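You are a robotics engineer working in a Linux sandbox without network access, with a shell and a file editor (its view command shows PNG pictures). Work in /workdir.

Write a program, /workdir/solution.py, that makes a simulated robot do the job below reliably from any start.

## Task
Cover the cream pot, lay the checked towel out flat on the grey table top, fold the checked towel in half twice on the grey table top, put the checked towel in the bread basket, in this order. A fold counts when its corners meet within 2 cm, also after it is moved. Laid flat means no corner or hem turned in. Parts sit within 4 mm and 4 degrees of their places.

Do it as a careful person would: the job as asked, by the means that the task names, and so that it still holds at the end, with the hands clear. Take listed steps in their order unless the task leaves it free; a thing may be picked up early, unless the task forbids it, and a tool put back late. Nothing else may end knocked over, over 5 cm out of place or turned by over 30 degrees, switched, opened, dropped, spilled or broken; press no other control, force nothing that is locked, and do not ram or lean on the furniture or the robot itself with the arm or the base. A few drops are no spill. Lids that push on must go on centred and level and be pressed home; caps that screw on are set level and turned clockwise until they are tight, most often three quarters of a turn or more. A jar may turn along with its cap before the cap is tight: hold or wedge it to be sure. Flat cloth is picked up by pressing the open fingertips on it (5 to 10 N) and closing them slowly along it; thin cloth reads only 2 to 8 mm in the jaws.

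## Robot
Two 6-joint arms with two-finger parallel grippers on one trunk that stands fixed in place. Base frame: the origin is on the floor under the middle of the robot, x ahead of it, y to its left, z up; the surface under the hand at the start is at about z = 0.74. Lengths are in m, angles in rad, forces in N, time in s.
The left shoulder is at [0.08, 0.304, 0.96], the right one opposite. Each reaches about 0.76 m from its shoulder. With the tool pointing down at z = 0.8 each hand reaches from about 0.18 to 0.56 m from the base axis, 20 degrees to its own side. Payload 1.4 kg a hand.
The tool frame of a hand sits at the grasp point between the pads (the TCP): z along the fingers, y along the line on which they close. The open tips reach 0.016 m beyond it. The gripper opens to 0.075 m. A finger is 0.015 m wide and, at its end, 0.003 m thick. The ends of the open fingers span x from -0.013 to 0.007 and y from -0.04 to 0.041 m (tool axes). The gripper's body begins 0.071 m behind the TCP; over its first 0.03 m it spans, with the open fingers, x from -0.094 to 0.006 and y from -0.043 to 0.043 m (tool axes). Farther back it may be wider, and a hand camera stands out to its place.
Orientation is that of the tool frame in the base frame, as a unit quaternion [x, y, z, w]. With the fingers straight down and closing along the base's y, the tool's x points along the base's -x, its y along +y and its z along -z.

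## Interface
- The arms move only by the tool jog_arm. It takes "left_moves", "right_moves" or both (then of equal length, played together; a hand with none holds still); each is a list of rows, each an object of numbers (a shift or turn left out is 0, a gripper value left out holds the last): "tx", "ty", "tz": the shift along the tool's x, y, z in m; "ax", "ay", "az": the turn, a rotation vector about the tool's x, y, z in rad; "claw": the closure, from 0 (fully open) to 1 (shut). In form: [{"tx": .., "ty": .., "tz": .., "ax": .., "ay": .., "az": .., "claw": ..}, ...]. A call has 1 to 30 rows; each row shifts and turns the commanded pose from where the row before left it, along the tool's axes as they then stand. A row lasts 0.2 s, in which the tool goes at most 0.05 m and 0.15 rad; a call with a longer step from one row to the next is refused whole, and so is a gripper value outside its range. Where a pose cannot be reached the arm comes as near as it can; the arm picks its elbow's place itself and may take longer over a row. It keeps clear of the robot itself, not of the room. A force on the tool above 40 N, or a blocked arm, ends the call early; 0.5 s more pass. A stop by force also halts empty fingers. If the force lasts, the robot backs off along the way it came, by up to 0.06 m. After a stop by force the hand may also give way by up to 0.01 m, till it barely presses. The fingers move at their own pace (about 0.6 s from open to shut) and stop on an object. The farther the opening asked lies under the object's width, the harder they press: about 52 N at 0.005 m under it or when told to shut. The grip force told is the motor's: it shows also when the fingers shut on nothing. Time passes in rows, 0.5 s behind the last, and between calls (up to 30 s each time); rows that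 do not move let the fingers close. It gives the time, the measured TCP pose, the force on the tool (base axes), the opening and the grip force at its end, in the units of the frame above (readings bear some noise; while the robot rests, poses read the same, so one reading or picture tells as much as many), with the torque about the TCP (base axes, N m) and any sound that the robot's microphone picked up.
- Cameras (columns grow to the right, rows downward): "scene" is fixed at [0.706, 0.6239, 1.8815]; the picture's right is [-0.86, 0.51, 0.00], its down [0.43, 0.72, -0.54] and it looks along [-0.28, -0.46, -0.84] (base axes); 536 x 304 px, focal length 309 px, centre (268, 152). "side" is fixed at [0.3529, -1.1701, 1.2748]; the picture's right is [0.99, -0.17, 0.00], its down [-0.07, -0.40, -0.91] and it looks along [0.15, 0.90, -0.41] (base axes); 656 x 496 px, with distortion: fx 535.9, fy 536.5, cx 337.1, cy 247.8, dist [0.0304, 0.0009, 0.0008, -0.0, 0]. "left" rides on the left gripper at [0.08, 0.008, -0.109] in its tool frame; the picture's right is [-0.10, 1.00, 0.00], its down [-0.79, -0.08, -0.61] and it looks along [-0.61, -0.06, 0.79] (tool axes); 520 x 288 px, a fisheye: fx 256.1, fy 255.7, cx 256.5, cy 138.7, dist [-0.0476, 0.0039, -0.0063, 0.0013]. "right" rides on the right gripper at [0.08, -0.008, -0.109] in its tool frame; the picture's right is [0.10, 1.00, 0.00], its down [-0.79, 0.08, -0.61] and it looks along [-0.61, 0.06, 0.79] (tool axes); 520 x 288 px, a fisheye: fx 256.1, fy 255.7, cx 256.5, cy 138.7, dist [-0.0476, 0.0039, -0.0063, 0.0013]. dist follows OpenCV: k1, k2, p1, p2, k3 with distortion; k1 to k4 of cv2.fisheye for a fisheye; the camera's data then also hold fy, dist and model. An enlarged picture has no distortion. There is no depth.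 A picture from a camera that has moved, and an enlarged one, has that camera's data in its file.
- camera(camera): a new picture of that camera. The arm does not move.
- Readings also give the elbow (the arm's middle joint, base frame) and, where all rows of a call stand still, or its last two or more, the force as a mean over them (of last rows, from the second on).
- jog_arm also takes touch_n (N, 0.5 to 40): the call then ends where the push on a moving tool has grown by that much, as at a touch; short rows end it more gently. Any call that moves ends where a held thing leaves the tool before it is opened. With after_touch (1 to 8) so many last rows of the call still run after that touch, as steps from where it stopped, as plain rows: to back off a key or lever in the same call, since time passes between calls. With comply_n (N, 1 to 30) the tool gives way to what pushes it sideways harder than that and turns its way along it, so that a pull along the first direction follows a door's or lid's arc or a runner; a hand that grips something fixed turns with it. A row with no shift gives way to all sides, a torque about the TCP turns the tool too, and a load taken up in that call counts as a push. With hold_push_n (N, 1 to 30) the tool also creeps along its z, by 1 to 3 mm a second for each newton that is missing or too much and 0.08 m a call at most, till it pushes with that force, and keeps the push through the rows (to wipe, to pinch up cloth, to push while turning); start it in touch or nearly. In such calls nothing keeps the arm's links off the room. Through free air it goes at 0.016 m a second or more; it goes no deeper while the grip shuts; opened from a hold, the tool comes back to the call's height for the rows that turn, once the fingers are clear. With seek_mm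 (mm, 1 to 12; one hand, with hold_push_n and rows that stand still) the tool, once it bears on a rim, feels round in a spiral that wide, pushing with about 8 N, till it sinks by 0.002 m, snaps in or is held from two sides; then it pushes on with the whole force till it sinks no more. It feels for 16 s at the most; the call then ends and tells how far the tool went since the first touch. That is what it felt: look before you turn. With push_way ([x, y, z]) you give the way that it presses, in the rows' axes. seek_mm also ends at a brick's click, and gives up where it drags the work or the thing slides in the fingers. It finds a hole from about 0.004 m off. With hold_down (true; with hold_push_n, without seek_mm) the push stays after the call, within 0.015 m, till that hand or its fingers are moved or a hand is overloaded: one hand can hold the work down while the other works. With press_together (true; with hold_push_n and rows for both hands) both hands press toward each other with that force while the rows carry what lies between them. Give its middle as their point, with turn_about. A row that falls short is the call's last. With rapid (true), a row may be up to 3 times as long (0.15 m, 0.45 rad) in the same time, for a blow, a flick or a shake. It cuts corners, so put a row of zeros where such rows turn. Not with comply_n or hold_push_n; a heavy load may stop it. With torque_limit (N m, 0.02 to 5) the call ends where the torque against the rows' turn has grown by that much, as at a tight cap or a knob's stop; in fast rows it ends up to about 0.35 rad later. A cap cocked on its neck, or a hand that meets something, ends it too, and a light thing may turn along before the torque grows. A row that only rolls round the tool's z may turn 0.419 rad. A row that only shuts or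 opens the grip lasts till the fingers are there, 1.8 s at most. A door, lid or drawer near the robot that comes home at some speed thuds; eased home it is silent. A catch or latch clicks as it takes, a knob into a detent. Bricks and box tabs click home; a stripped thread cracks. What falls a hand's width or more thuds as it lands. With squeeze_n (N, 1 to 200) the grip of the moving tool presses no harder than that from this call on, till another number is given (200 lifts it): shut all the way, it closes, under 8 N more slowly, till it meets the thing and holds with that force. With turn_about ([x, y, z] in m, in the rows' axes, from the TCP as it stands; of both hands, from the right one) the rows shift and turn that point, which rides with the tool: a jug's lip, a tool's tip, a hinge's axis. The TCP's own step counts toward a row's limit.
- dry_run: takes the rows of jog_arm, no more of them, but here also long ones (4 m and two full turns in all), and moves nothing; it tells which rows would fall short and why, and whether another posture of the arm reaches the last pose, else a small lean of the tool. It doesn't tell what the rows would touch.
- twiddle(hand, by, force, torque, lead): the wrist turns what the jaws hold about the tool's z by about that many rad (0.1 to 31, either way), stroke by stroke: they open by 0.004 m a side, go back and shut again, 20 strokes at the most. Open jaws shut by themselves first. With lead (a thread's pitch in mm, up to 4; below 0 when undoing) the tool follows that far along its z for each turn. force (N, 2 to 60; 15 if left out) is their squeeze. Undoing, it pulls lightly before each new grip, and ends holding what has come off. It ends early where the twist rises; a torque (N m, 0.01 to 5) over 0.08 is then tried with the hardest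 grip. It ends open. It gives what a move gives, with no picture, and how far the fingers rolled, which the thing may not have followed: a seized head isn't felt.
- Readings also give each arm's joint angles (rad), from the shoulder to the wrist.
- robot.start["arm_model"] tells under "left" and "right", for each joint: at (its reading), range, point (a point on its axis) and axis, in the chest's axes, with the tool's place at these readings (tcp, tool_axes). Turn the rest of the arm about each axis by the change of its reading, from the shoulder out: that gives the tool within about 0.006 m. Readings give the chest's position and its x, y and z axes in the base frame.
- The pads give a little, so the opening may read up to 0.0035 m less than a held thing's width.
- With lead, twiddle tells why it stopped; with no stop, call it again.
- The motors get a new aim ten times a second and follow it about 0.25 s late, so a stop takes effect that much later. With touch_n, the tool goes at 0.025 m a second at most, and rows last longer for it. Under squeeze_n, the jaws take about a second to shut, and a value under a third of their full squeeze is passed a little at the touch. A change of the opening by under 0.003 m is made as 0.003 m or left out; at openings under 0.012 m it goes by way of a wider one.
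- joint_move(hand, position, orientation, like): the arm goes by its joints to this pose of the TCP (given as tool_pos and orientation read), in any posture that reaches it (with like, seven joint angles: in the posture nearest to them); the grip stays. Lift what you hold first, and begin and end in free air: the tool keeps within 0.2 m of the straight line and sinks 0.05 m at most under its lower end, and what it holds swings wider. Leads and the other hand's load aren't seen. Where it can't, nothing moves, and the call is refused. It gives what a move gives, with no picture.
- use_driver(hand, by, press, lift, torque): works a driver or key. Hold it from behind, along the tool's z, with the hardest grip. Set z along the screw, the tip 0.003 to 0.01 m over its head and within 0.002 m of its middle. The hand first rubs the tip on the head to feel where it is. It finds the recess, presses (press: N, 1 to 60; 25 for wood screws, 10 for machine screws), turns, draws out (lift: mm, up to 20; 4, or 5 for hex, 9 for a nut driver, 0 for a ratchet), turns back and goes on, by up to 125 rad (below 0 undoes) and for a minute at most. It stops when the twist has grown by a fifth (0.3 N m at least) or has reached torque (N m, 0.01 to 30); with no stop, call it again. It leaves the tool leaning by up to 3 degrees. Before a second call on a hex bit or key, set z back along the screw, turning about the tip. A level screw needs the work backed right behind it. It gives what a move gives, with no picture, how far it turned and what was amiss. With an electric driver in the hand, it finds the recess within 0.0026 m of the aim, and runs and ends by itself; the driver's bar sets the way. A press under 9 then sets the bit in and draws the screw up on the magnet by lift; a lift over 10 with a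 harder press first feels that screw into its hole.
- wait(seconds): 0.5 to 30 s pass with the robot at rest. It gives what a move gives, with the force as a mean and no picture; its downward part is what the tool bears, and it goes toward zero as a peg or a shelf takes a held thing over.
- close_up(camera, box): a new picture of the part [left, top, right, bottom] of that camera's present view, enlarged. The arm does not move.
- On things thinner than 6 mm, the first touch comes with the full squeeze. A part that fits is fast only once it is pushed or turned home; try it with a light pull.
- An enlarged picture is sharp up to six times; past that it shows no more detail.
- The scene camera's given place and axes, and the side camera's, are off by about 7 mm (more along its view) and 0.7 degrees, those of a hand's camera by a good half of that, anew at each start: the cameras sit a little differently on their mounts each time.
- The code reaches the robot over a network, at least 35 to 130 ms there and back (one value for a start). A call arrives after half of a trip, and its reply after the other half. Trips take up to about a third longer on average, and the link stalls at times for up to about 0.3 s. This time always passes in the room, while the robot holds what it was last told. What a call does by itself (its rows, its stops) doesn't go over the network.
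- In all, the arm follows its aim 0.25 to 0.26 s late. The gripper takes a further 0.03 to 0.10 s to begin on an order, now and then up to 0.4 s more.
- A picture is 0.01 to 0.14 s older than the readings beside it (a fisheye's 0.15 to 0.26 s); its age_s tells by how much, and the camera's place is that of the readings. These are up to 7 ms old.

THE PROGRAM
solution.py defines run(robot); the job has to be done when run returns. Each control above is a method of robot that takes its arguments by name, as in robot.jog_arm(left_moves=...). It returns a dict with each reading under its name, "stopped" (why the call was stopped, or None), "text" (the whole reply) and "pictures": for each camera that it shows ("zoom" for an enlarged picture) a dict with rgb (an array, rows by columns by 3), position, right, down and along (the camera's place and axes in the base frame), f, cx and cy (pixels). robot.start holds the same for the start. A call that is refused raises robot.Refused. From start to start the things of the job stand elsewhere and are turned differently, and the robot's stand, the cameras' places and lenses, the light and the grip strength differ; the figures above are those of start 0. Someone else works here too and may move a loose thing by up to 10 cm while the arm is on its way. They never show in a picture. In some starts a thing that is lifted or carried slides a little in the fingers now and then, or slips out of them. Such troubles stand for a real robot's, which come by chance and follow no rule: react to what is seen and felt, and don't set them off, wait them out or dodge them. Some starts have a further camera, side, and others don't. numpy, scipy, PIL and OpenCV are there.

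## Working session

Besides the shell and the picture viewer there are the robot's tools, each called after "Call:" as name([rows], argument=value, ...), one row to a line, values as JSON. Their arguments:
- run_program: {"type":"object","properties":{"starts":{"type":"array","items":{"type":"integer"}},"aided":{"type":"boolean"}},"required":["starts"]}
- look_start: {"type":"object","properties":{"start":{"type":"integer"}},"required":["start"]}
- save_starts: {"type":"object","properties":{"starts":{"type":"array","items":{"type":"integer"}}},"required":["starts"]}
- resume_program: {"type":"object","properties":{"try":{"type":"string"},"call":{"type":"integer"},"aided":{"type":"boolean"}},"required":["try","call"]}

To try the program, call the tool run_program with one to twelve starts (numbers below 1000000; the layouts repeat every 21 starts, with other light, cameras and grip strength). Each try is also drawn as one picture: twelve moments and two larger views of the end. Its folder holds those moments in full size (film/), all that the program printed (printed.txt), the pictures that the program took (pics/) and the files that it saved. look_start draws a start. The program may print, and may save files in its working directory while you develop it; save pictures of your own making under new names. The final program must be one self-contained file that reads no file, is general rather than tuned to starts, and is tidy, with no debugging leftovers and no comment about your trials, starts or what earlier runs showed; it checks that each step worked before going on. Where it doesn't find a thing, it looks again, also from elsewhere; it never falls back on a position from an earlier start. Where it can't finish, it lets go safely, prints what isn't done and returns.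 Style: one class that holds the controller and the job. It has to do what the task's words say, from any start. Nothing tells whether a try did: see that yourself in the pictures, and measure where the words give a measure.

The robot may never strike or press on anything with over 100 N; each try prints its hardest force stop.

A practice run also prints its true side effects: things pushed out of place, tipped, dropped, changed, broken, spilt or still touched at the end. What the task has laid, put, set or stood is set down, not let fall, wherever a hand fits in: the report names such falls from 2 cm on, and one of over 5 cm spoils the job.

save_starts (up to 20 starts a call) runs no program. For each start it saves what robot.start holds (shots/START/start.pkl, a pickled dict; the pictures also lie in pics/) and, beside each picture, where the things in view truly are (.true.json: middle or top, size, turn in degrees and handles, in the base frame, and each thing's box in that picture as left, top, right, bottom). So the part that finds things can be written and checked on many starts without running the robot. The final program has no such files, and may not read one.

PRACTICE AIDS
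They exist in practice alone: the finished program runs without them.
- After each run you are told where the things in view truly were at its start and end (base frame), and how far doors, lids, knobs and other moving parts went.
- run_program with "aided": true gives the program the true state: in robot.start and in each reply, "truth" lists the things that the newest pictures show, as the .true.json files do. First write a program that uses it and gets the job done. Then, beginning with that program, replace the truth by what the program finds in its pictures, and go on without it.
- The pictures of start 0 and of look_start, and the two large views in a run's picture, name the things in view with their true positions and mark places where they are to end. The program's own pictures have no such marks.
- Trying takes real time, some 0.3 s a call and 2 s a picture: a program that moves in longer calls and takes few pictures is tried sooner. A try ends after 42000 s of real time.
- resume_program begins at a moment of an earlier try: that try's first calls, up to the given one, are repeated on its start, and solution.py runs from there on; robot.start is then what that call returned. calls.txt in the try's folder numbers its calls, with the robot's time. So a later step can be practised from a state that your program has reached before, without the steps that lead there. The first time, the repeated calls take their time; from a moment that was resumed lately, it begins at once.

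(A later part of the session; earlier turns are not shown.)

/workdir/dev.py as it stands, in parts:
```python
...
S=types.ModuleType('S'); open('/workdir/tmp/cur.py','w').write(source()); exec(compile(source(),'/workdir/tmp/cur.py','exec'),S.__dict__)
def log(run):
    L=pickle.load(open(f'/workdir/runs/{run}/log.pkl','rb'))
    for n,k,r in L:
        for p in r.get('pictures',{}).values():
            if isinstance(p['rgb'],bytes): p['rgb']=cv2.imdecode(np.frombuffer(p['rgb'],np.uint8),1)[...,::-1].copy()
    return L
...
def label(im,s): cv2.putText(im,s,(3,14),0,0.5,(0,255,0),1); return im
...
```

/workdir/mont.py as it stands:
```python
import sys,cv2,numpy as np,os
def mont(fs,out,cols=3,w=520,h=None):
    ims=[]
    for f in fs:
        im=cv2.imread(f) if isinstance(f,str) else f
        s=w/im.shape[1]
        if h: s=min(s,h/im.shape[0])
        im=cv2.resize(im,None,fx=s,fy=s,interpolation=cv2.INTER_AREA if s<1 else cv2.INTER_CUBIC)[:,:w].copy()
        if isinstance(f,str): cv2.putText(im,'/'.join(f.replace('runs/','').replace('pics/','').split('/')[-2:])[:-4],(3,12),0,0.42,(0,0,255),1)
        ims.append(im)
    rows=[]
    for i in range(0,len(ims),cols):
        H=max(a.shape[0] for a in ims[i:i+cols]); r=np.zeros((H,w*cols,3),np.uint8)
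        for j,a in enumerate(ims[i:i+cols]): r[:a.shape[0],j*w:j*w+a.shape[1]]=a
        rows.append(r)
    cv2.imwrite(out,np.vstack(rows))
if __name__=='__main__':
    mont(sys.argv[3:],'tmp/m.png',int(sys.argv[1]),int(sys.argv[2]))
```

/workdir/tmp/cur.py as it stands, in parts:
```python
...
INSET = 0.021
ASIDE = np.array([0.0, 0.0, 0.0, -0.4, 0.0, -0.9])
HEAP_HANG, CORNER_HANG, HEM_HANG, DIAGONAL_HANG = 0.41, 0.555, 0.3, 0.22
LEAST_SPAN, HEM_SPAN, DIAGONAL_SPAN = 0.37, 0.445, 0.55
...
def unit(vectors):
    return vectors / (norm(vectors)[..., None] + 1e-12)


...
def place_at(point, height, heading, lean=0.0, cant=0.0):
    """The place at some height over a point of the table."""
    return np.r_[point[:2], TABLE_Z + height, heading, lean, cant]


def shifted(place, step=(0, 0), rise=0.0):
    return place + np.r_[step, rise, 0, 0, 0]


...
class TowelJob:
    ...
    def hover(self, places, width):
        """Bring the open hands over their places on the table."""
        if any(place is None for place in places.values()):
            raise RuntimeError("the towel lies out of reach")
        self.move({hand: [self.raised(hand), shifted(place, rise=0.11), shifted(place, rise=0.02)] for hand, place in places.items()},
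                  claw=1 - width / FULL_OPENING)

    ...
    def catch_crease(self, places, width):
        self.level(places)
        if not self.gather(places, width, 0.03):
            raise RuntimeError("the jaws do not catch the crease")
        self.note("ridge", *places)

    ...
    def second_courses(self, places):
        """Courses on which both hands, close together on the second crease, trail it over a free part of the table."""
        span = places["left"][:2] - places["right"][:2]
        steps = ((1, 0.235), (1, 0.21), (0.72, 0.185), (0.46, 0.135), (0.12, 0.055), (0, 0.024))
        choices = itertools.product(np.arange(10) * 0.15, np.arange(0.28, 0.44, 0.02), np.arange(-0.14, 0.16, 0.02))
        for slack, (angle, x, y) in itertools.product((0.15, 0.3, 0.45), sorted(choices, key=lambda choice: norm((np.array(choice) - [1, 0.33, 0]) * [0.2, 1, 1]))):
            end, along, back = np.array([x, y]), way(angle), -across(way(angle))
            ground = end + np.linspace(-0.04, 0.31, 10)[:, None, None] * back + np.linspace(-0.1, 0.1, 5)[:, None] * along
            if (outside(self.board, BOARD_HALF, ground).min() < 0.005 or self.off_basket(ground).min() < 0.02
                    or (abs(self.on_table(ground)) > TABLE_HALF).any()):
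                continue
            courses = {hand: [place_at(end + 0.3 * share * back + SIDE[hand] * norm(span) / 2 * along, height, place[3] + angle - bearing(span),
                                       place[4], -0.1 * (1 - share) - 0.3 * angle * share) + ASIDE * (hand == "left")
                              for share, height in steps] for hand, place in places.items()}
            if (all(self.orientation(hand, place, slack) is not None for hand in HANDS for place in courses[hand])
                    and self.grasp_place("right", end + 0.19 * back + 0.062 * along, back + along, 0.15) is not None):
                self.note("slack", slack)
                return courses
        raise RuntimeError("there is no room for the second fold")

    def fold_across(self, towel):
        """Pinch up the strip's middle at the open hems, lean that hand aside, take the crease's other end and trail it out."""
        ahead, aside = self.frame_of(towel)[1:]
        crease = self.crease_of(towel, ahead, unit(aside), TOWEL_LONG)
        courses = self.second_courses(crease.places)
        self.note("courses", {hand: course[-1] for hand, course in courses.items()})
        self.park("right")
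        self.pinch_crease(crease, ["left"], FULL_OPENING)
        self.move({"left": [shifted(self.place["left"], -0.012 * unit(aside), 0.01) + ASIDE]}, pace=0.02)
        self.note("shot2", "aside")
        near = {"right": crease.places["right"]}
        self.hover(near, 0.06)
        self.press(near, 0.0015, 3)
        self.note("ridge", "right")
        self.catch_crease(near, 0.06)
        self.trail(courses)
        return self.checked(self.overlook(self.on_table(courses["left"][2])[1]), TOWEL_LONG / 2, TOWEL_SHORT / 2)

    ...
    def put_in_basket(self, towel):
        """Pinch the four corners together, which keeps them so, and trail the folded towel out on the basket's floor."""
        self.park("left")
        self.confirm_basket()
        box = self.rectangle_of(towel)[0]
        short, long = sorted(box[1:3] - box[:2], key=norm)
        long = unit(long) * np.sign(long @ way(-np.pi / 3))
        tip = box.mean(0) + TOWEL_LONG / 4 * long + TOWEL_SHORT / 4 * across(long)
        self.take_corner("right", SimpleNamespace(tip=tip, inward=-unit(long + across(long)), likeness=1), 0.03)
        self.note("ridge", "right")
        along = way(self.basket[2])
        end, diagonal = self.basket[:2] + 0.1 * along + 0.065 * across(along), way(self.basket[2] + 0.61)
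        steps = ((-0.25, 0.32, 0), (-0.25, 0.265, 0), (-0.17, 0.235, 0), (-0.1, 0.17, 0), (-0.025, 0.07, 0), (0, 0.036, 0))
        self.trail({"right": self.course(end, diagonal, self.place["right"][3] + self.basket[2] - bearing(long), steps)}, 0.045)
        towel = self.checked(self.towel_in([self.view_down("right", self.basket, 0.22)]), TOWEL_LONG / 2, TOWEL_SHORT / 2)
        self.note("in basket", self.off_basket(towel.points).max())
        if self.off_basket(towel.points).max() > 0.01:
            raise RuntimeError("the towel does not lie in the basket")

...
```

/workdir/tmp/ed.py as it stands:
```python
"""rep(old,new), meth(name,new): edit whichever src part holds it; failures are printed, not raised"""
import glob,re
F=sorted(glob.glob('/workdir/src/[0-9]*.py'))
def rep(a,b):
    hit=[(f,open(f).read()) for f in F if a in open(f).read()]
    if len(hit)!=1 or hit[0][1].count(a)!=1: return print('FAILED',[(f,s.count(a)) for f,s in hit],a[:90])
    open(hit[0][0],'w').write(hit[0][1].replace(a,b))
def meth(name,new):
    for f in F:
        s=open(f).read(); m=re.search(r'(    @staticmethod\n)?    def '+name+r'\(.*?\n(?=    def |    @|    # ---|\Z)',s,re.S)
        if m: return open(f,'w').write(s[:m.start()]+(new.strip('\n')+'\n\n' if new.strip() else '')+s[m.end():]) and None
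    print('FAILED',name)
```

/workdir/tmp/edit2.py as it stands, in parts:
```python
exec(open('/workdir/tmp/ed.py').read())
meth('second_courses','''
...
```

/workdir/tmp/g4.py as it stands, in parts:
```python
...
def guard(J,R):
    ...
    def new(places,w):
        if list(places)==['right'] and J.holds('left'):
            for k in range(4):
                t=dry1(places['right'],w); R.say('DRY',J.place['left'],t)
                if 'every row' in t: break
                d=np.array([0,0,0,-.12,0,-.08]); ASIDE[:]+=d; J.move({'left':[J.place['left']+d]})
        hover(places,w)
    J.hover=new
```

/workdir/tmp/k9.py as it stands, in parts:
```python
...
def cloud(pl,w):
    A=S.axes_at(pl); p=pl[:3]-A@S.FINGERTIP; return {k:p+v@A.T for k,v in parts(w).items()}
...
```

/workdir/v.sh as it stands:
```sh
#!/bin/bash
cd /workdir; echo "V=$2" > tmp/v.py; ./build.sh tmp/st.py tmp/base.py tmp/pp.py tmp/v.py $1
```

View /workdir/tmp/m.png

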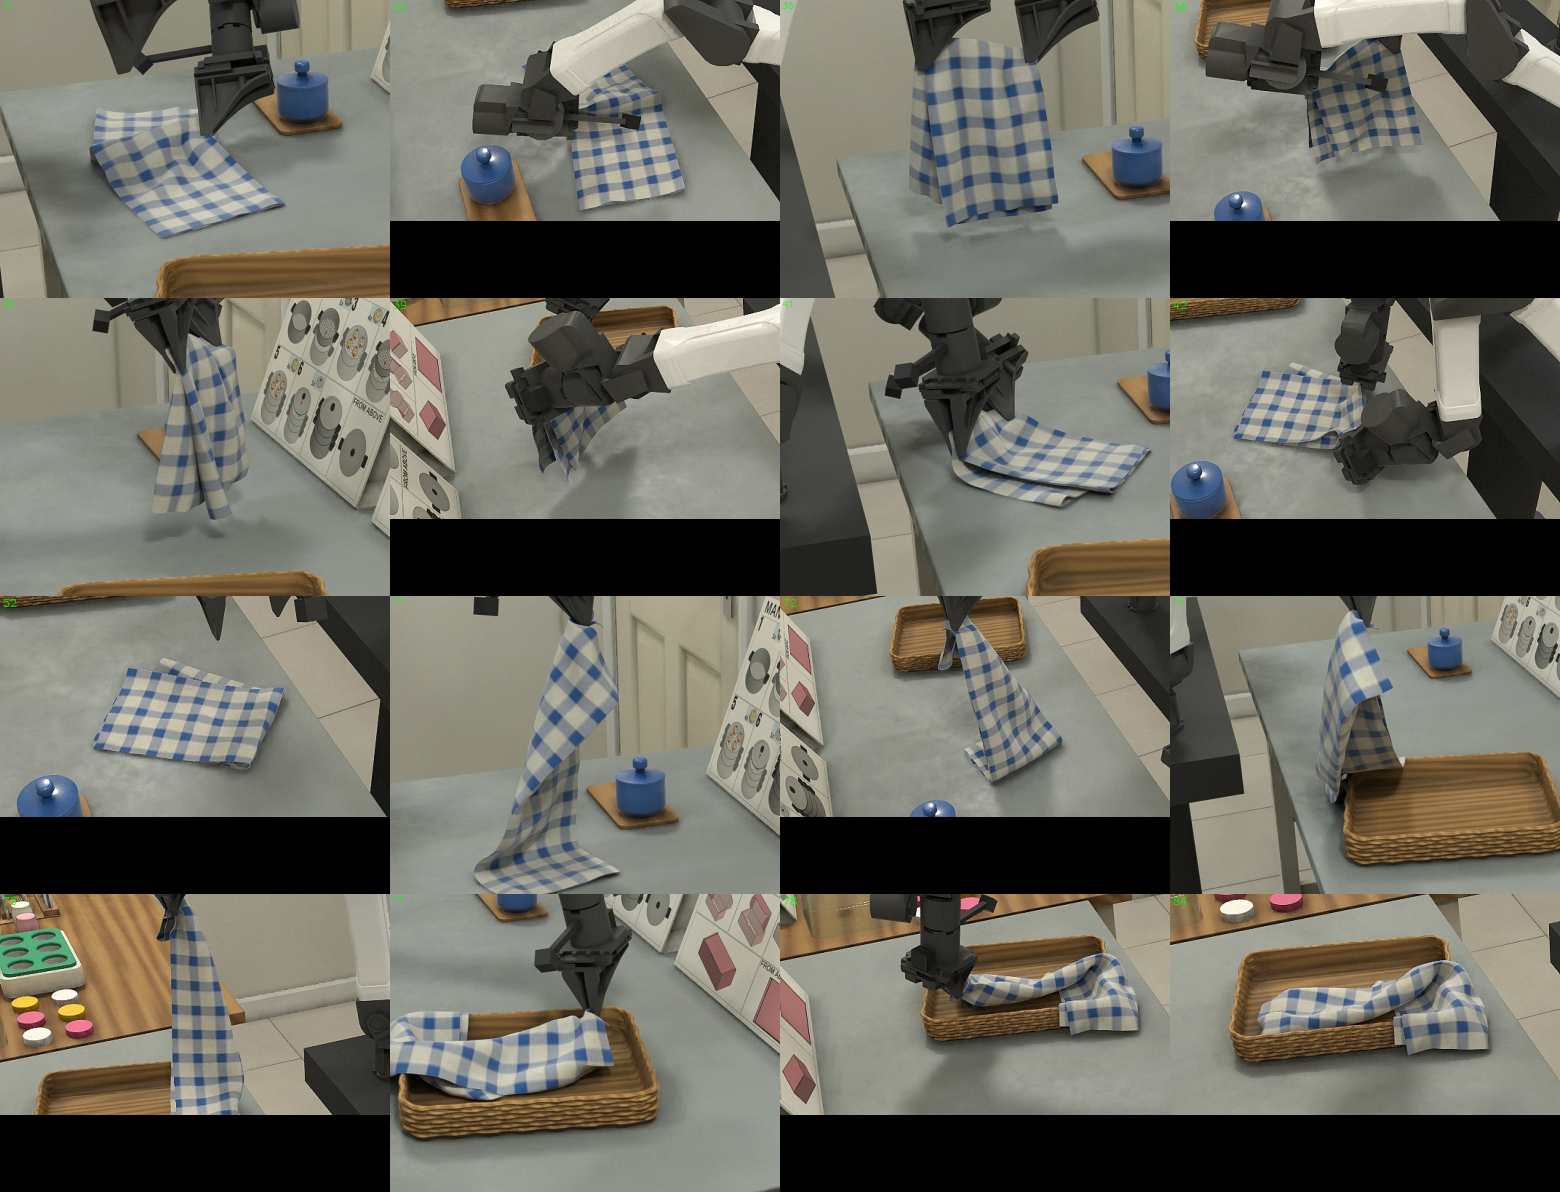

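```bash
cd /workdir
cat tmp/z.py; OMP_NUM_THREADS=1 python3 - <<'E'
import sys; sys.path.insert(0,'.')
from dev import *
for run in ('035_start106','037_start106'):
  for i,(n,k,r) in enumerate(log(run)[:45]):
    if n=='camera': print(run,i,k)
E
OMP_NUM_THREADS=1 python3 - <<'E'
import sys; sys.path.insert(0,'/workdir')
from dev import *
ims=[]
for run,idx in (('035_start106',(15,20)),('037_start106',(15,19,28,33))):
  L=log(run)
  for i in idx:
    n,k,r=L[i]; ims.append(label(list(r['pictures'].values())[0]['rgb'][...,::-1].copy(),run[:3]+' '+str(i)))
mont(ims,'tmp/m.png',2,780)
E
```

```text
"""raw pictures: z.py RUN COLS s:calls (a call means the latest picture at or before it)"""
import sys; sys.path.insert(0,'.')
from dev import *
ims=[]; cols=int(sys.argv[2])
for a in sys.argv[3:]:
    s,ii=a.split(':'); L=log(f'{sys.argv[1]}_start{s}')
    for i in map(int,ii.split(',')):
        j=max(q for q in range(1,i+1) if L[q][0] in('camera','close_up')); P=L[j][2]['pictures']; p=P.get('zoom') or P[L[j][1]['camera']]
        im=p['rgb'][...,::-1].copy(); ims.append(label(im,f"{s}:{j} {L[j][1]['camera']}"))
os.path.exists('tmp/m.png') and os.remove('tmp/m.png'); mont(ims,'tmp/m.png',cols,1560//cols)
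035_start106 2 {'camera': 'scene'}
035_start106 15 {'camera': 'left'}
035_start106 20 {'camera': 'left'}
037_start106 2 {'camera': 'scene'}
037_start106 15 {'camera': 'left'}
037_start106 19 {'camera': 'left'}
037_start106 28 {'camera': 'right'}
037_start106 33 {'camera': 'right'}
```

View /workdir/tmp/m.png

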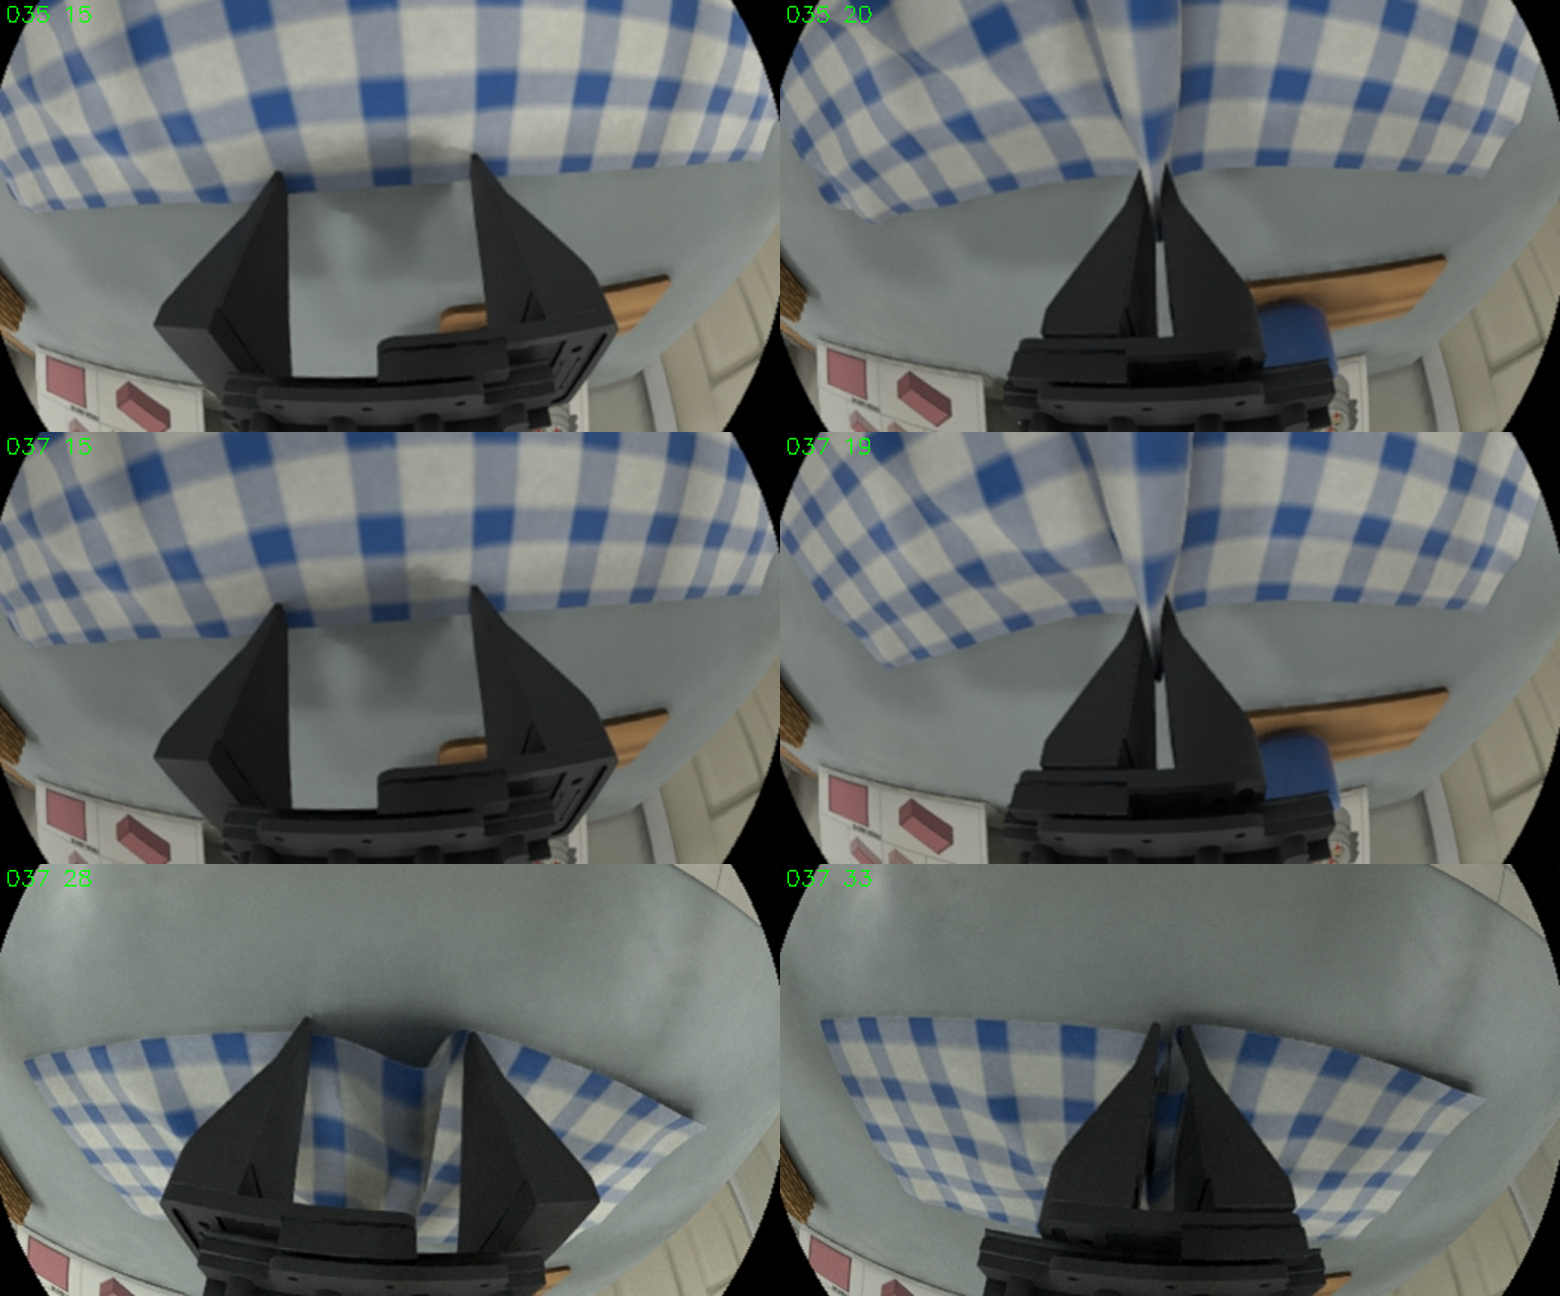

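```bash
cd /workdir && cat > tmp/k10.py <<'E'
from k9 import *
def gap2(L,Rr,wl,wr):
    a,b=cloud(L,wl),cloud(Rr,wr); return min((round(cdist(a[i],b[j]).min()*1000),i[:3],j[:3]) for i in a for j in b)
for ca in (1.0,1.15,1.3):
  for lift in (.025,.04):
    for rl in (0,.2):
      for ll in (.15,0):
        R_=S.place_at([.327,.005],lift,0,rl,ca); L_=S.place_at([.467,-.005],lift,0,ll,-ca)
        print(ca,lift,'Rlean',rl,'Llean',ll,'closed first',[gap2(S.place_at([.467,0],h,0,ll),R_,.075,.008) for h in (.06,0)],
          'open first',[gap2(L_,S.place_at([.327,0],h,0,rl),.003,.05) for h in (.06,0)],'both',gap2(S.place_at([.467,0],0,0,ll,-ca/2),S.place_at([.327,0],0,0,rl,ca/2),.003,.008),'low',round((cloud(R_,.003)['body'][:,2].min()-.74)*1000))
E
cd tmp && OMP_NUM_THREADS=1 python3 -c "
import os; os.chdir('..'); import sys; sys.path.insert(0,'tmp'); exec(open('tmp/k10.py').read())"; cd ..; grep -h -A3 "FOLDED\|pinched {'left': 0.00[0-9]*}$" runs/034_start*/out.txt | grep "FOLDED" | cut -c1-200
```

```text
1.0 0.025 Rlean 0 Llean 0.15 closed first [(31, 'fin', 'bod'), (24, 'bod', 'bod')] open first [(40, 'cam', 'fin'), (27, 'bod', 'bod')] both (27, 'bod', 'bod') low 36
1.0 0.025 Rlean 0 Llean 0 closed first [(39, 'fin', 'bod'), (25, 'cam', 'bod')] open first [(44, 'cam', 'fin'), (35, 'cam', 'bod')] both (41, 'bod', 'bod') low 36
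1.0 0.025 Rlean 0.2 Llean 0.15 closed first [(49, 'fin', 'bod'), (29, 'cam', 'bod')] open first [(41, 'cam', 'fin'), (29, 'cam', 'bod')] both (40, 'cam', 'bod') low 34
1.0 0.025 Rlean 0.2 Llean 0 closed first [(59, 'cam', 'bod'), (31, 'cam', 'bod')] open first [(47, 'cam', 'fin'), (35, 'cam', 'bod')] both (43, 'cam', 'bod') low 34
1.0 0.04 Rlean 0 Llean 0.15 closed first [(29, 'fin', 'bod'), (19, 'cam', 'fin')] open first [(33, 'bod', 'bod'), (27, 'bod', 'bod')] both (27, 'bod', 'bod') low 51
1.0 0.04 Rlean 0 Llean 0 closed first [(39, 'fin', 'bod'), (25, 'cam', 'bod')] open first [(41, 'cam', 'fin'), (35, 'cam', 'bod')] both (41, 'bod', 'bod') low 51
1.0 0.04 Rlean 0.2 Llean 0.15 closed first [(39, 'cam', 'bod'), (19, 'cam', 'fin')] open first [(39, 'cam', 'fin'), (29, 'cam', 'bod')] both (40, 'cam', 'bod') low 49
1.0 0.04 Rlean 0.2 Llean 0 closed first [(47, 'cam', 'bod'), (28, 'cam', 'fin')] open first [(43, 'cam', 'fin'), (35, 'cam', 'bod')] both (43, 'cam', 'bod') low 49
1.15 0.025 Rlean 0 Llean 0.15 closed first [(34, 'fin', 'bod'), (28, 'bod', 'bod')] open first [(52, 'cam', 'fin'), (30, 'bod', 'bod')] both (34, 'bod', 'bod') low 21
1.15 0.025 Rlean 0 Llean 0 closed first [(41, 'fin', 'bod'), (39, 'cam', 'bod')] open first [(57, 'cam', 'fin'), (42, 'bod', 'bod')] both (46, 'bod', 'bod') low 21
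1.15 0.025 Rlean 0.2 Llean 0.15 closed first [(53, 'fin', 'bod'), (38, 'cam', 'fin')] open first [(53, 'cam', 'fin'), (42, 'cam', 'bod')] both (55, 'cam', 'bod') low 20
1.15 0.025 Rlean 0.2 Llean 0 closed first [(62, 'fin', 'bod'), (43, 'cam', 'bod')] open first [(59, 'cam', 'fin'), (46, 'cam', 'bod')] both (58, 'cam', 'bod') low 20
1.15 0.04 Rlean 0 Llean 0.15 closed first [(32, 'fin', 'bod'), (26, 'bod', 'bod')] open first [(45, 'bod', 'bod'), (30, 'bod', 'bod')] both (34, 'bod', 'bod') low 36
1.15 0.04 Rlean 0 Llean 0 closed first [(40, 'fin', 'bod'), (37, 'cam', 'bod')] open first [(53, 'bod', 'bod'), (40, 'fin', 'bod')] both (46, 'bod', 'bod') low 36
1.15 0.04 Rlean 0.2 Llean 0.15 closed first [(50, 'fin', 'bod'), (27, 'cam', 'fin')] open first [(50, 'cam', 'fin'), (38, 'cam', 'bod')] both (55, 'cam', 'bod') low 35
1.15 0.04 Rlean 0.2 Llean 0 closed first [(61, 'fin', 'bod'), (36, 'cam', 'fin')] open first [(56, 'cam', 'fin'), (45, 'cam', 'bod')] both (58, 'cam', 'bod') low 35
1.3 0.025 Rlean 0 Llean 0.15 closed first [(41, 'fin', 'bod'), (30, 'fin', 'bod')] open first [(62, 'cam', 'fin'), (36, 'bod', 'bod')] both (45, 'bod', 'bod') low 7
1.3 0.025 Rlean 0 Llean 0 closed first [(45, 'fin', 'bod'), (41, 'fin', 'bod')] open first [(68, 'cam', 'fin'), (47, 'bod', 'bod')] both (54, 'bod', 'bod') low 7
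1.3 0.025 Rlean 0.2 Llean 0.15 closed first [(59, 'fin', 'bod'), (47, 'cam', 'fin')] open first [(64, 'cam', 'fin'), (52, 'cam', 'fin')] both (65, 'bod', 'bod') low 5
1.3 0.025 Rlean 0.2 Llean 0 closed first [(66, 'fin', 'bod'), (56, 'cam', 'bod')] open first [(72, 'cam', 'fin'), (58, 'cam', 'fin')] both (74, 'cam', 'bod') low 5
1.3 0.04 Rlean 0 Llean 0.15 closed first [(37, 'fin', 'bod'), (32, 'fin', 'bod')] open first [(56, 'bod', 'bod'), (36, 'bod', 'bod')] both (45, 'bod', 'bod') low 22
1.3 0.04 Rlean 0 Llean 0 closed first [(44, 'fin', 'bod'), (43, 'fin', 'bod')] open first [(63, 'bod', 'bod'), (44, 'fin', 'bod')] both (54, 'bod', 'bod') low 22
1.3 0.04 Rlean 0.2 Llean 0.15 closed first [(56, 'fin', 'bod'), (32, 'cam', 'fin')] open first [(61, 'cam', 'fin'), (49, 'cam', 'bod')] both (65, 'bod', 'bod') low 20
1.3 0.04 Rlean 0.2 Llean 0 closed first [(65, 'fin', 'bod'), (45, 'cam', 'fin')] open first [(67, 'cam', 'fin'), (54, 'cam', 'bod')] both (74, 'cam', 'bod') low 20
[216 322s 2450r] FOLDED 0.533 [15. 16.] GAP [[-2, -4, -1], [-3, -4, -5], [-1, -476, 0], [2, 476, 4]]
[248 373s 2799r] FOLDED 0.27 [17.  24.1] GAP [[-15, 21, 4], [-28, 4, -2], [1, 15, 2], [12, 2, 4]]
[276 424s 3228r] FOLDED 0.289 [28.7 23.3] GAP [[-7, -31, 4], [20, 20, -16], [16, 17, 4], [-43, -68, 16]]
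[284 457s 4114r] FOLDED 0.53 [12.5 13.9] GAP [[-7, -4, -1], [-5, -3, -3], [0, -474, 2], [-2, 473, 0]]
[316 509s 4585r] FOLDED 0.265 [13.1 10.6] GAP [[-7, 4, 1], [-9, 1, -1], [7, -2, -8], [-5, 5, 10]]
[343 558s 5030r] FOLDED 0.276 [13.4 17.5] GAP [[42, -20, 0], [6, 14, 0], [-3, -7, -6], [39, -27, 6]]
[308 498s 4345r] FOLDED 0.526 [12.7  8.1] GAP [[4, 1, 3], [11, 0, -6], [8, 474, 8], [-15, -473, 1]]
[341 556s 4847r] FOLDED 0.257 [16.8 17.2] GAP [[5, 2, 1], [0, -9, -1], [91, 11, 8], [-86, 0, -6]]
[368 605s 5204r] FOLDED 0.284 [14.1 38.1] GAP [[-1, -18, -2], [-79, 73, -15], [52, -86, 11], [26, -5, 2]]
[205 317s 2539r] FOLDED 0.528 [15.7 12.4] GAP [[-19, -6, -5], [-4, -2, -1], [-19, -473, 15], [4, 469, -19]]
[238 375s 2950r] FOLDED 0.272 [20.  15.3] GAP [[-11, 20, 0], [-11, 1, -1], [4, 15, -3], [-4, 4, 4]]
[265 424s 3375r] FOLDED 0.295 [27.7 35.7] GAP [[31, 12, 3], [2, 23, 6], [20, 16, 0], [9, -27, -3]]
[215 332s 2466r] FOLDED 0.528 [16.8 14.1] GAP [[-5, -3, -4], [-5, -3, -1], [-1, -476, 0], [1, 476, -3]]
[249 390s 2929r] FOLDED 0.286 [33.8 12.6] GAP [[13, 9, 4], [-7, 0, -2], [39, -2, 1], [-19, 11, 5]]
[277 443s 3425r] FOLDED 0.304 [29.1 36.6] GAP [[76, -70, 4], [3, 8, -1], [12, -29, 2], [61, -49, 3]]
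[261 422s 3327r] FOLDED 0.518 [13.7 12. ] GAP [[2, -1, 6], [3, -1, 1], [-2, -474, 3], [1, 474, 2]]
[293 477s 3802r] FOLDED 0.279 [35.2 22.7] GAP [[4, -2, 0], [-74, -13, 3], [83, -23, -2], [-5, 34, -1]]
[320 527s 4304r] FOLDED 0.288 [30.2 32.6] GAP [[-3, -3, -1], [-22, 64, 4], [-14, -75, -4], [33, 8, -1]]
[396 628s 5055r] FOLDED 0.522 [13.1  5.5] GAP [[-33, -1, 0], [-38, 0, 0], [-11, -475, 0], [16, 474, 0]]
[429 684s 5600r] FOLDED 0.249 [17.5 -6.1] GAP [[-38, 5, 3], [-35, 6, 1], [-8, -1, 1], [5, 0, 1]]
[456 735s 6033r] FOLDED 0.29 [25.8 19.5] GAP [[4, 36, 3], [-3, 0, -8], [12, 48, 5], [-5, -12, 6]]
```

```bash
cd /workdir && cat > /tmp/e.py <<'E'
exec(open('/workdir/tmp/ed.py').read())
rep("ASIDE = np.array([0.0, 0.0, 0.0, -0.4, 0.0, -0.9])\n","ASIDE = np.array([0.0, 0.0, 0.0, 0.0, 0.0, -1.15])\n")
rep("""place[4], -0.1 * (1 - share) - 0.3 * angle * share) + ASIDE""","""place[4], 0.1 * (1 - share) - 0.15 * angle * share) + ASIDE""")
rep("""[shifted(self.place["left"], -0.012 * unit(aside), 0.01) + ASIDE]""","""[shifted(self.place["left"], -0.012 * unit(aside)) + ASIDE]""")
rep("self.hover(near, 0.06)","self.hover(near, 0.05)")
rep("self.catch_crease(near, 0.06)","self.catch_crease(near, 0.05)")
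rep("likeness=1), 0.03)","likeness=1), 0.034)")
E
python3 /tmp/e.py; OMP_NUM_THREADS=1 python3 tmp/k7.py 1 0 4 2 15 6 2>&1 | cut -c1-330; sed -i 's/d=np.array(\[0,0,0,-.12,0,-.08\])/d=np.array([0,0,0,-.05,0,-.08])/; s/        hover(places,w)$/        hover(places,w)\n        if list(places)==["right"] and J.holds("left"): J.look("right")/' tmp/g4.py;  ./v.sh tmp/g4.py "dict()"
```

```text
1 [ 0.585 -0.225] 0.15 pinch [[0.46, 0.04, 0.05], [0.33, 0.05, 0.0]] end [ 0.36 -0.02] 0.75 gap 0.032 0.2 corner [-0.04, 0.15] tilt [np.float64(0.3), np.float64(0.22)] []
0 [ 0.485 -0.025] 0.15 pinch [[0.42, 0.05, 0.0], [0.28, 0.07, 0.0]] end [0.32 0.06] 0.75 gap 0.037 0.3 corner [-0.04, 0.15] tilt [np.float64(0.38), np.float64(0.0)] []
4 [ 0.535 -0.375] 0.15 pinch [[0.42, -0.06, 0.15], [0.28, -0.05, 0.0]] end [ 0.32 -0.02] 0.75 gap 0.024 0.1 corner [-0.04, 0.25] tilt [inf, np.float64(0.0)] basket/put_in_basket/trail/trail: the right hand cannot reach [ 0.32 -0.79  1.06] []
2 [ 0.635 -0.175] 0.15 pinch [[0.51, 0.04, 0.25], [0.38, 0.05, 0.0]] end [0.4  0.02] 0.45 gap 0.014 0.4 corner [-0.34, 0.2] tilt [np.float64(0.32), np.float64(0.27)] []
15 [ 0.485 -0.125] 0.15 pinch [[0.31, 0.38, 0.0], [0.31, -0.05, 0.0]] end [0.29 0.05] 1.57 gap 0.411 0.1 corner [0.79, 0.45] tilt [np.float64(0.32), np.float64(0.0)] f2/fold_across: the left hand cannot reach [0.42 0.04 0.77] []
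6 [ 0.585 -0.125] 0.15 pinch [[0.46, 0.05, 0.0], [0.33, 0.06, 0.0]] end [0.36 0.08] 0.6 gap 0.037 0.3 corner [-0.19, 0.25] tilt [np.float64(0.28), np.float64(0.0)] []
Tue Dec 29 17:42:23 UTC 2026
```

Call:
resume_program(try="034_start106", call=223, aided=true)

```text
start 106: the program ran to its end; ended at 447 s after 87 calls; force stops 0; side effects: none; picture: runs/038_start106/film.png
truly, at the start (base frame, m): sour cream lid middle [0.595, 0.196, 0.767], turned -108.0 degrees; checked towel middle [0.429, 0.197, 0.764], its own corners [[0.343, 0.136, 0.75], [0.361, 0.273, 0.742], [0.41, 0.223, 0.783], [0.452, 0.095, 0.771]], 20% lying open; grey table top top [0.585, -0.225, 0.74], turned -90.0 degrees; basket top [0.451, -0.518, 0.745], turned -104.0 degrees; sour cream pot middle [0.634, 0.08, 0.775], turned -90.0 degrees; serving board middle [0.635, 0.13, 0.744], turned -90.0 degrees
truly, at the end (base frame, m): sour cream lid middle [0.634, 0.078, 0.814], turned -118.0 degrees; checked towel middle [0.406, -0.451, 0.765], its own corners [[0.578, -0.483, 0.746], [0.441, -0.394, 0.756], [0.447, -0.362, 0.753], [0.592, -0.466, 0.754]], 27% lying open; grey table top top [0.585, -0.225, 0.74], turned -90.0 degrees; basket top [0.451, -0.518, 0.745], turned -104.0 degrees; bread basket middle [0.451, -0.518, 0.762], turned -104.0 degrees; kefir jar lid middle [0.47, -0.882, 0.747], turned 90.0 degrees; bun box leaflet middle [0.864, -0.46, 0.883], turned -90.0 degrees
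does not lie in the basket")
RuntimeError: the towel does not lie in the basket
```

```bash
cd /workdir; cat runs/038_start106/out.txt | cut -c1-300; cat > tmp/yy.py <<'E'
"""yy.py RUN_START COLS [from [to]]: all fixed-camera zooms and plain hand pictures"""
import sys; sys.path.insert(0,'.')
from dev import *
ims=[]; cols=int(sys.argv[2]); lo,hi=(list(map(int,sys.argv[3:]))+[0,9999][len(sys.argv)-3:])
for run in sys.argv[1].split(','):
  for i,(n,k,r) in enumerate(log(run)):
    if lo<=i<=hi and (n=='close_up' and k['camera'] not in S.HANDS or n=='camera' and k['camera'] in S.HANDS):
        im=r['pictures']['zoom' if n=='close_up' else k['camera']]['rgb'][...,::-1].copy()
        if n=='camera': im=im[:,70:450].copy()
        ims.append(label(im,str(i)))
mont(ims,'tmp/m.png',cols,1560//cols)
E
OMP_NUM_THREADS=1 python3 tmp/yy.py 038_start106 5
```

```text
[2 335s 3r] restored 034_start106
[8 341s 21r] aim [3, 3, 2, 2, 3, 3, 2]
[8 341s 21r] slack 0.15
[8 341s 21r] courses {'left': array([ 0.392,  0.048,  0.764,  0.752,  0.15 , -1.05 ]), 'right': array([ 0.288, -0.048,  0.764,  0.752,  0.   ,  0.1  ])}
[15 352s 52r] misses {'left': np.float64(-0.8)}
[19 358s 121r] pinched {'left': 0.0033}
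[20 358s 123r] RIDGE [0.0033] [array([0.465, 0.001, 0.75 ])]
[20 358s 123r]  towel [[0.487, -0.214, 0.741], [0.5, 0.204, 0.741], [0.505, 0.205, 0.744], [0.502, -0.193, 0.741]] 0.47 0.784
[21 361s 150r] shot2 aside
[23 361s 153r]   gaps [[-16, -20, 0], [-5, -1, -3], [-36, -391, 0], [25, 372, 3]] [array([ 0.469, -0.014,  0.769])]
[23 361s 154r] DRY [ 0.465 -0.011  0.77  -0.005  0.15  -1.15 ] every row is in reach
[30 368s 217r] RIDGE [0.0498] [array([0.323, 0.002, 0.742])]
[30 368s 217r]  towel [[0.485, -0.22, 0.741], [0.521, 0.171, 0.741], [0.526, 0.172, 0.744], [0.501, -0.2, 0.741]] 0.44 0.784
[34 378s 337r] pinched {'right': 0.0039}
[35 378s 340r] RIDGE [0.0039] [array([ 0.321, -0.002,  0.749])]
[35 378s 340r]  towel [[0.47, -0.221, 0.741], [0.501, 0.168, 0.741], [0.504, 0.17, 0.745], [0.488, -0.202, 0.741]] 0.42 0.784
[36 380s 364r] shot2 lifted
[38 380s 367r]   gaps [[-48, 4, -31], [-10, -35, -8], [-5, -37, -18], [-33, 76, -5]] [array([ 0.465, -0.011,  0.96 ]), array([0.327, 0.002, 0.97 ])]
[39 383s 405r] shot2 hangs
[41 383s 407r]   gaps [[-42, -26, -52], [12, -20, -1], [14, -10, -31], [-68, 4, -20]] [array([ 0.594, -0.169,  0.985]), array([ 0.49 , -0.264,  0.979])]
[42 389s 464r] shot2 down
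[44 389s 467r]   gaps [[-8, -44, 0], [4, -25, 0], [30, -8, 0], [-42, -11, 0]] [array([0.394, 0.044, 0.769]), array([ 0.292, -0.05 ,  0.772])]
[45 390s 479r] setting left right
[45 390s 479r] left [0.392 0.047 0.766]
[45 390s 479r] right [ 0.286 -0.05   0.762]
[53 399s 521r] FOLDED 0.31 [42.5 33.3] GAP [[-8, -43, 0], [4, -24, 0], [30, -7, 0], [-42, -12, 0]] OUT [[259, -29, 757], [433, -213, 756], [549, -79, 741], [380, 82, 741]]
[62 413s 558r] basket [ 0.444 -0.526 -0.261] True
[62 413s 558r]   ERR [-6.997 -8.412 -0.951]
[64 417s 566r] corner right [ 0.546 -0.078] 0.79
[70 426s 634r] pinched {'right': 0.0027}
[71 426s 636r] RIDGE [0.0027] [array([ 0.507, -0.086,  0.764])]
[71 426s 636r]  towel [[0.531, -0.081, 0.749], [0.514, -0.099, 0.75], [0.506, -0.087, 0.741], [0.532, -0.078, 0.796]] 0.27 0.797
[72 429s 666r] shot2 lifted
[74 429s 669r]   gaps [[10, 16, -42], [3, -21, 0], [1, 66, 313], [6, -29, -355]] [array([ 0.514, -0.083,  1.057])]
[75 434s 717r] shot2 hangs
[77 434s 719r]   gaps [[5, -18, -42], [-6, -34, 1], [-104, -161, 295], [115, 177, -338]] [array([ 0.32 , -0.57 ,  1.065])]
[78 440s 772r] shot2 down
[80 440s 776r]   gaps [[-3, -7, -46], [-6, -32, 3], [135, -76, 19], [-132, 101, -68]] [array([ 0.559, -0.491,  0.79 ])]
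[81 441s 787r] setting right
[81 441s 787r] right [ 0.559 -0.489  0.776]
[85 447s 828r] FOLDED 0.206 [30.5 17.5] GAP [[-14, -17, -8], [-6, -32, 3], [137, -89, -10], [-145, 104, -1]] OUT [[293, -480, 778], [546, -549, 762], [592, -466, 754], [302, -307, 741]]
[86 447s 829r] in basket 0.047252246474224935
Traceback (most recent call last):
  File "solution.py", line 1571, in run
    try: experiment(R)
         ~~~~~~~~~~^^^
  File "solution.py", line 1665, in experiment
    J.put_in_basket(t)
    ~~~~~~~~~~~~~~~^^^
  File "solution.py", line 1472, in put_in_basket
    raise RuntimeError("the towel does not lie in the basket")
RuntimeError: the towel does not lie in the basket
[86 447s 829r] end
```

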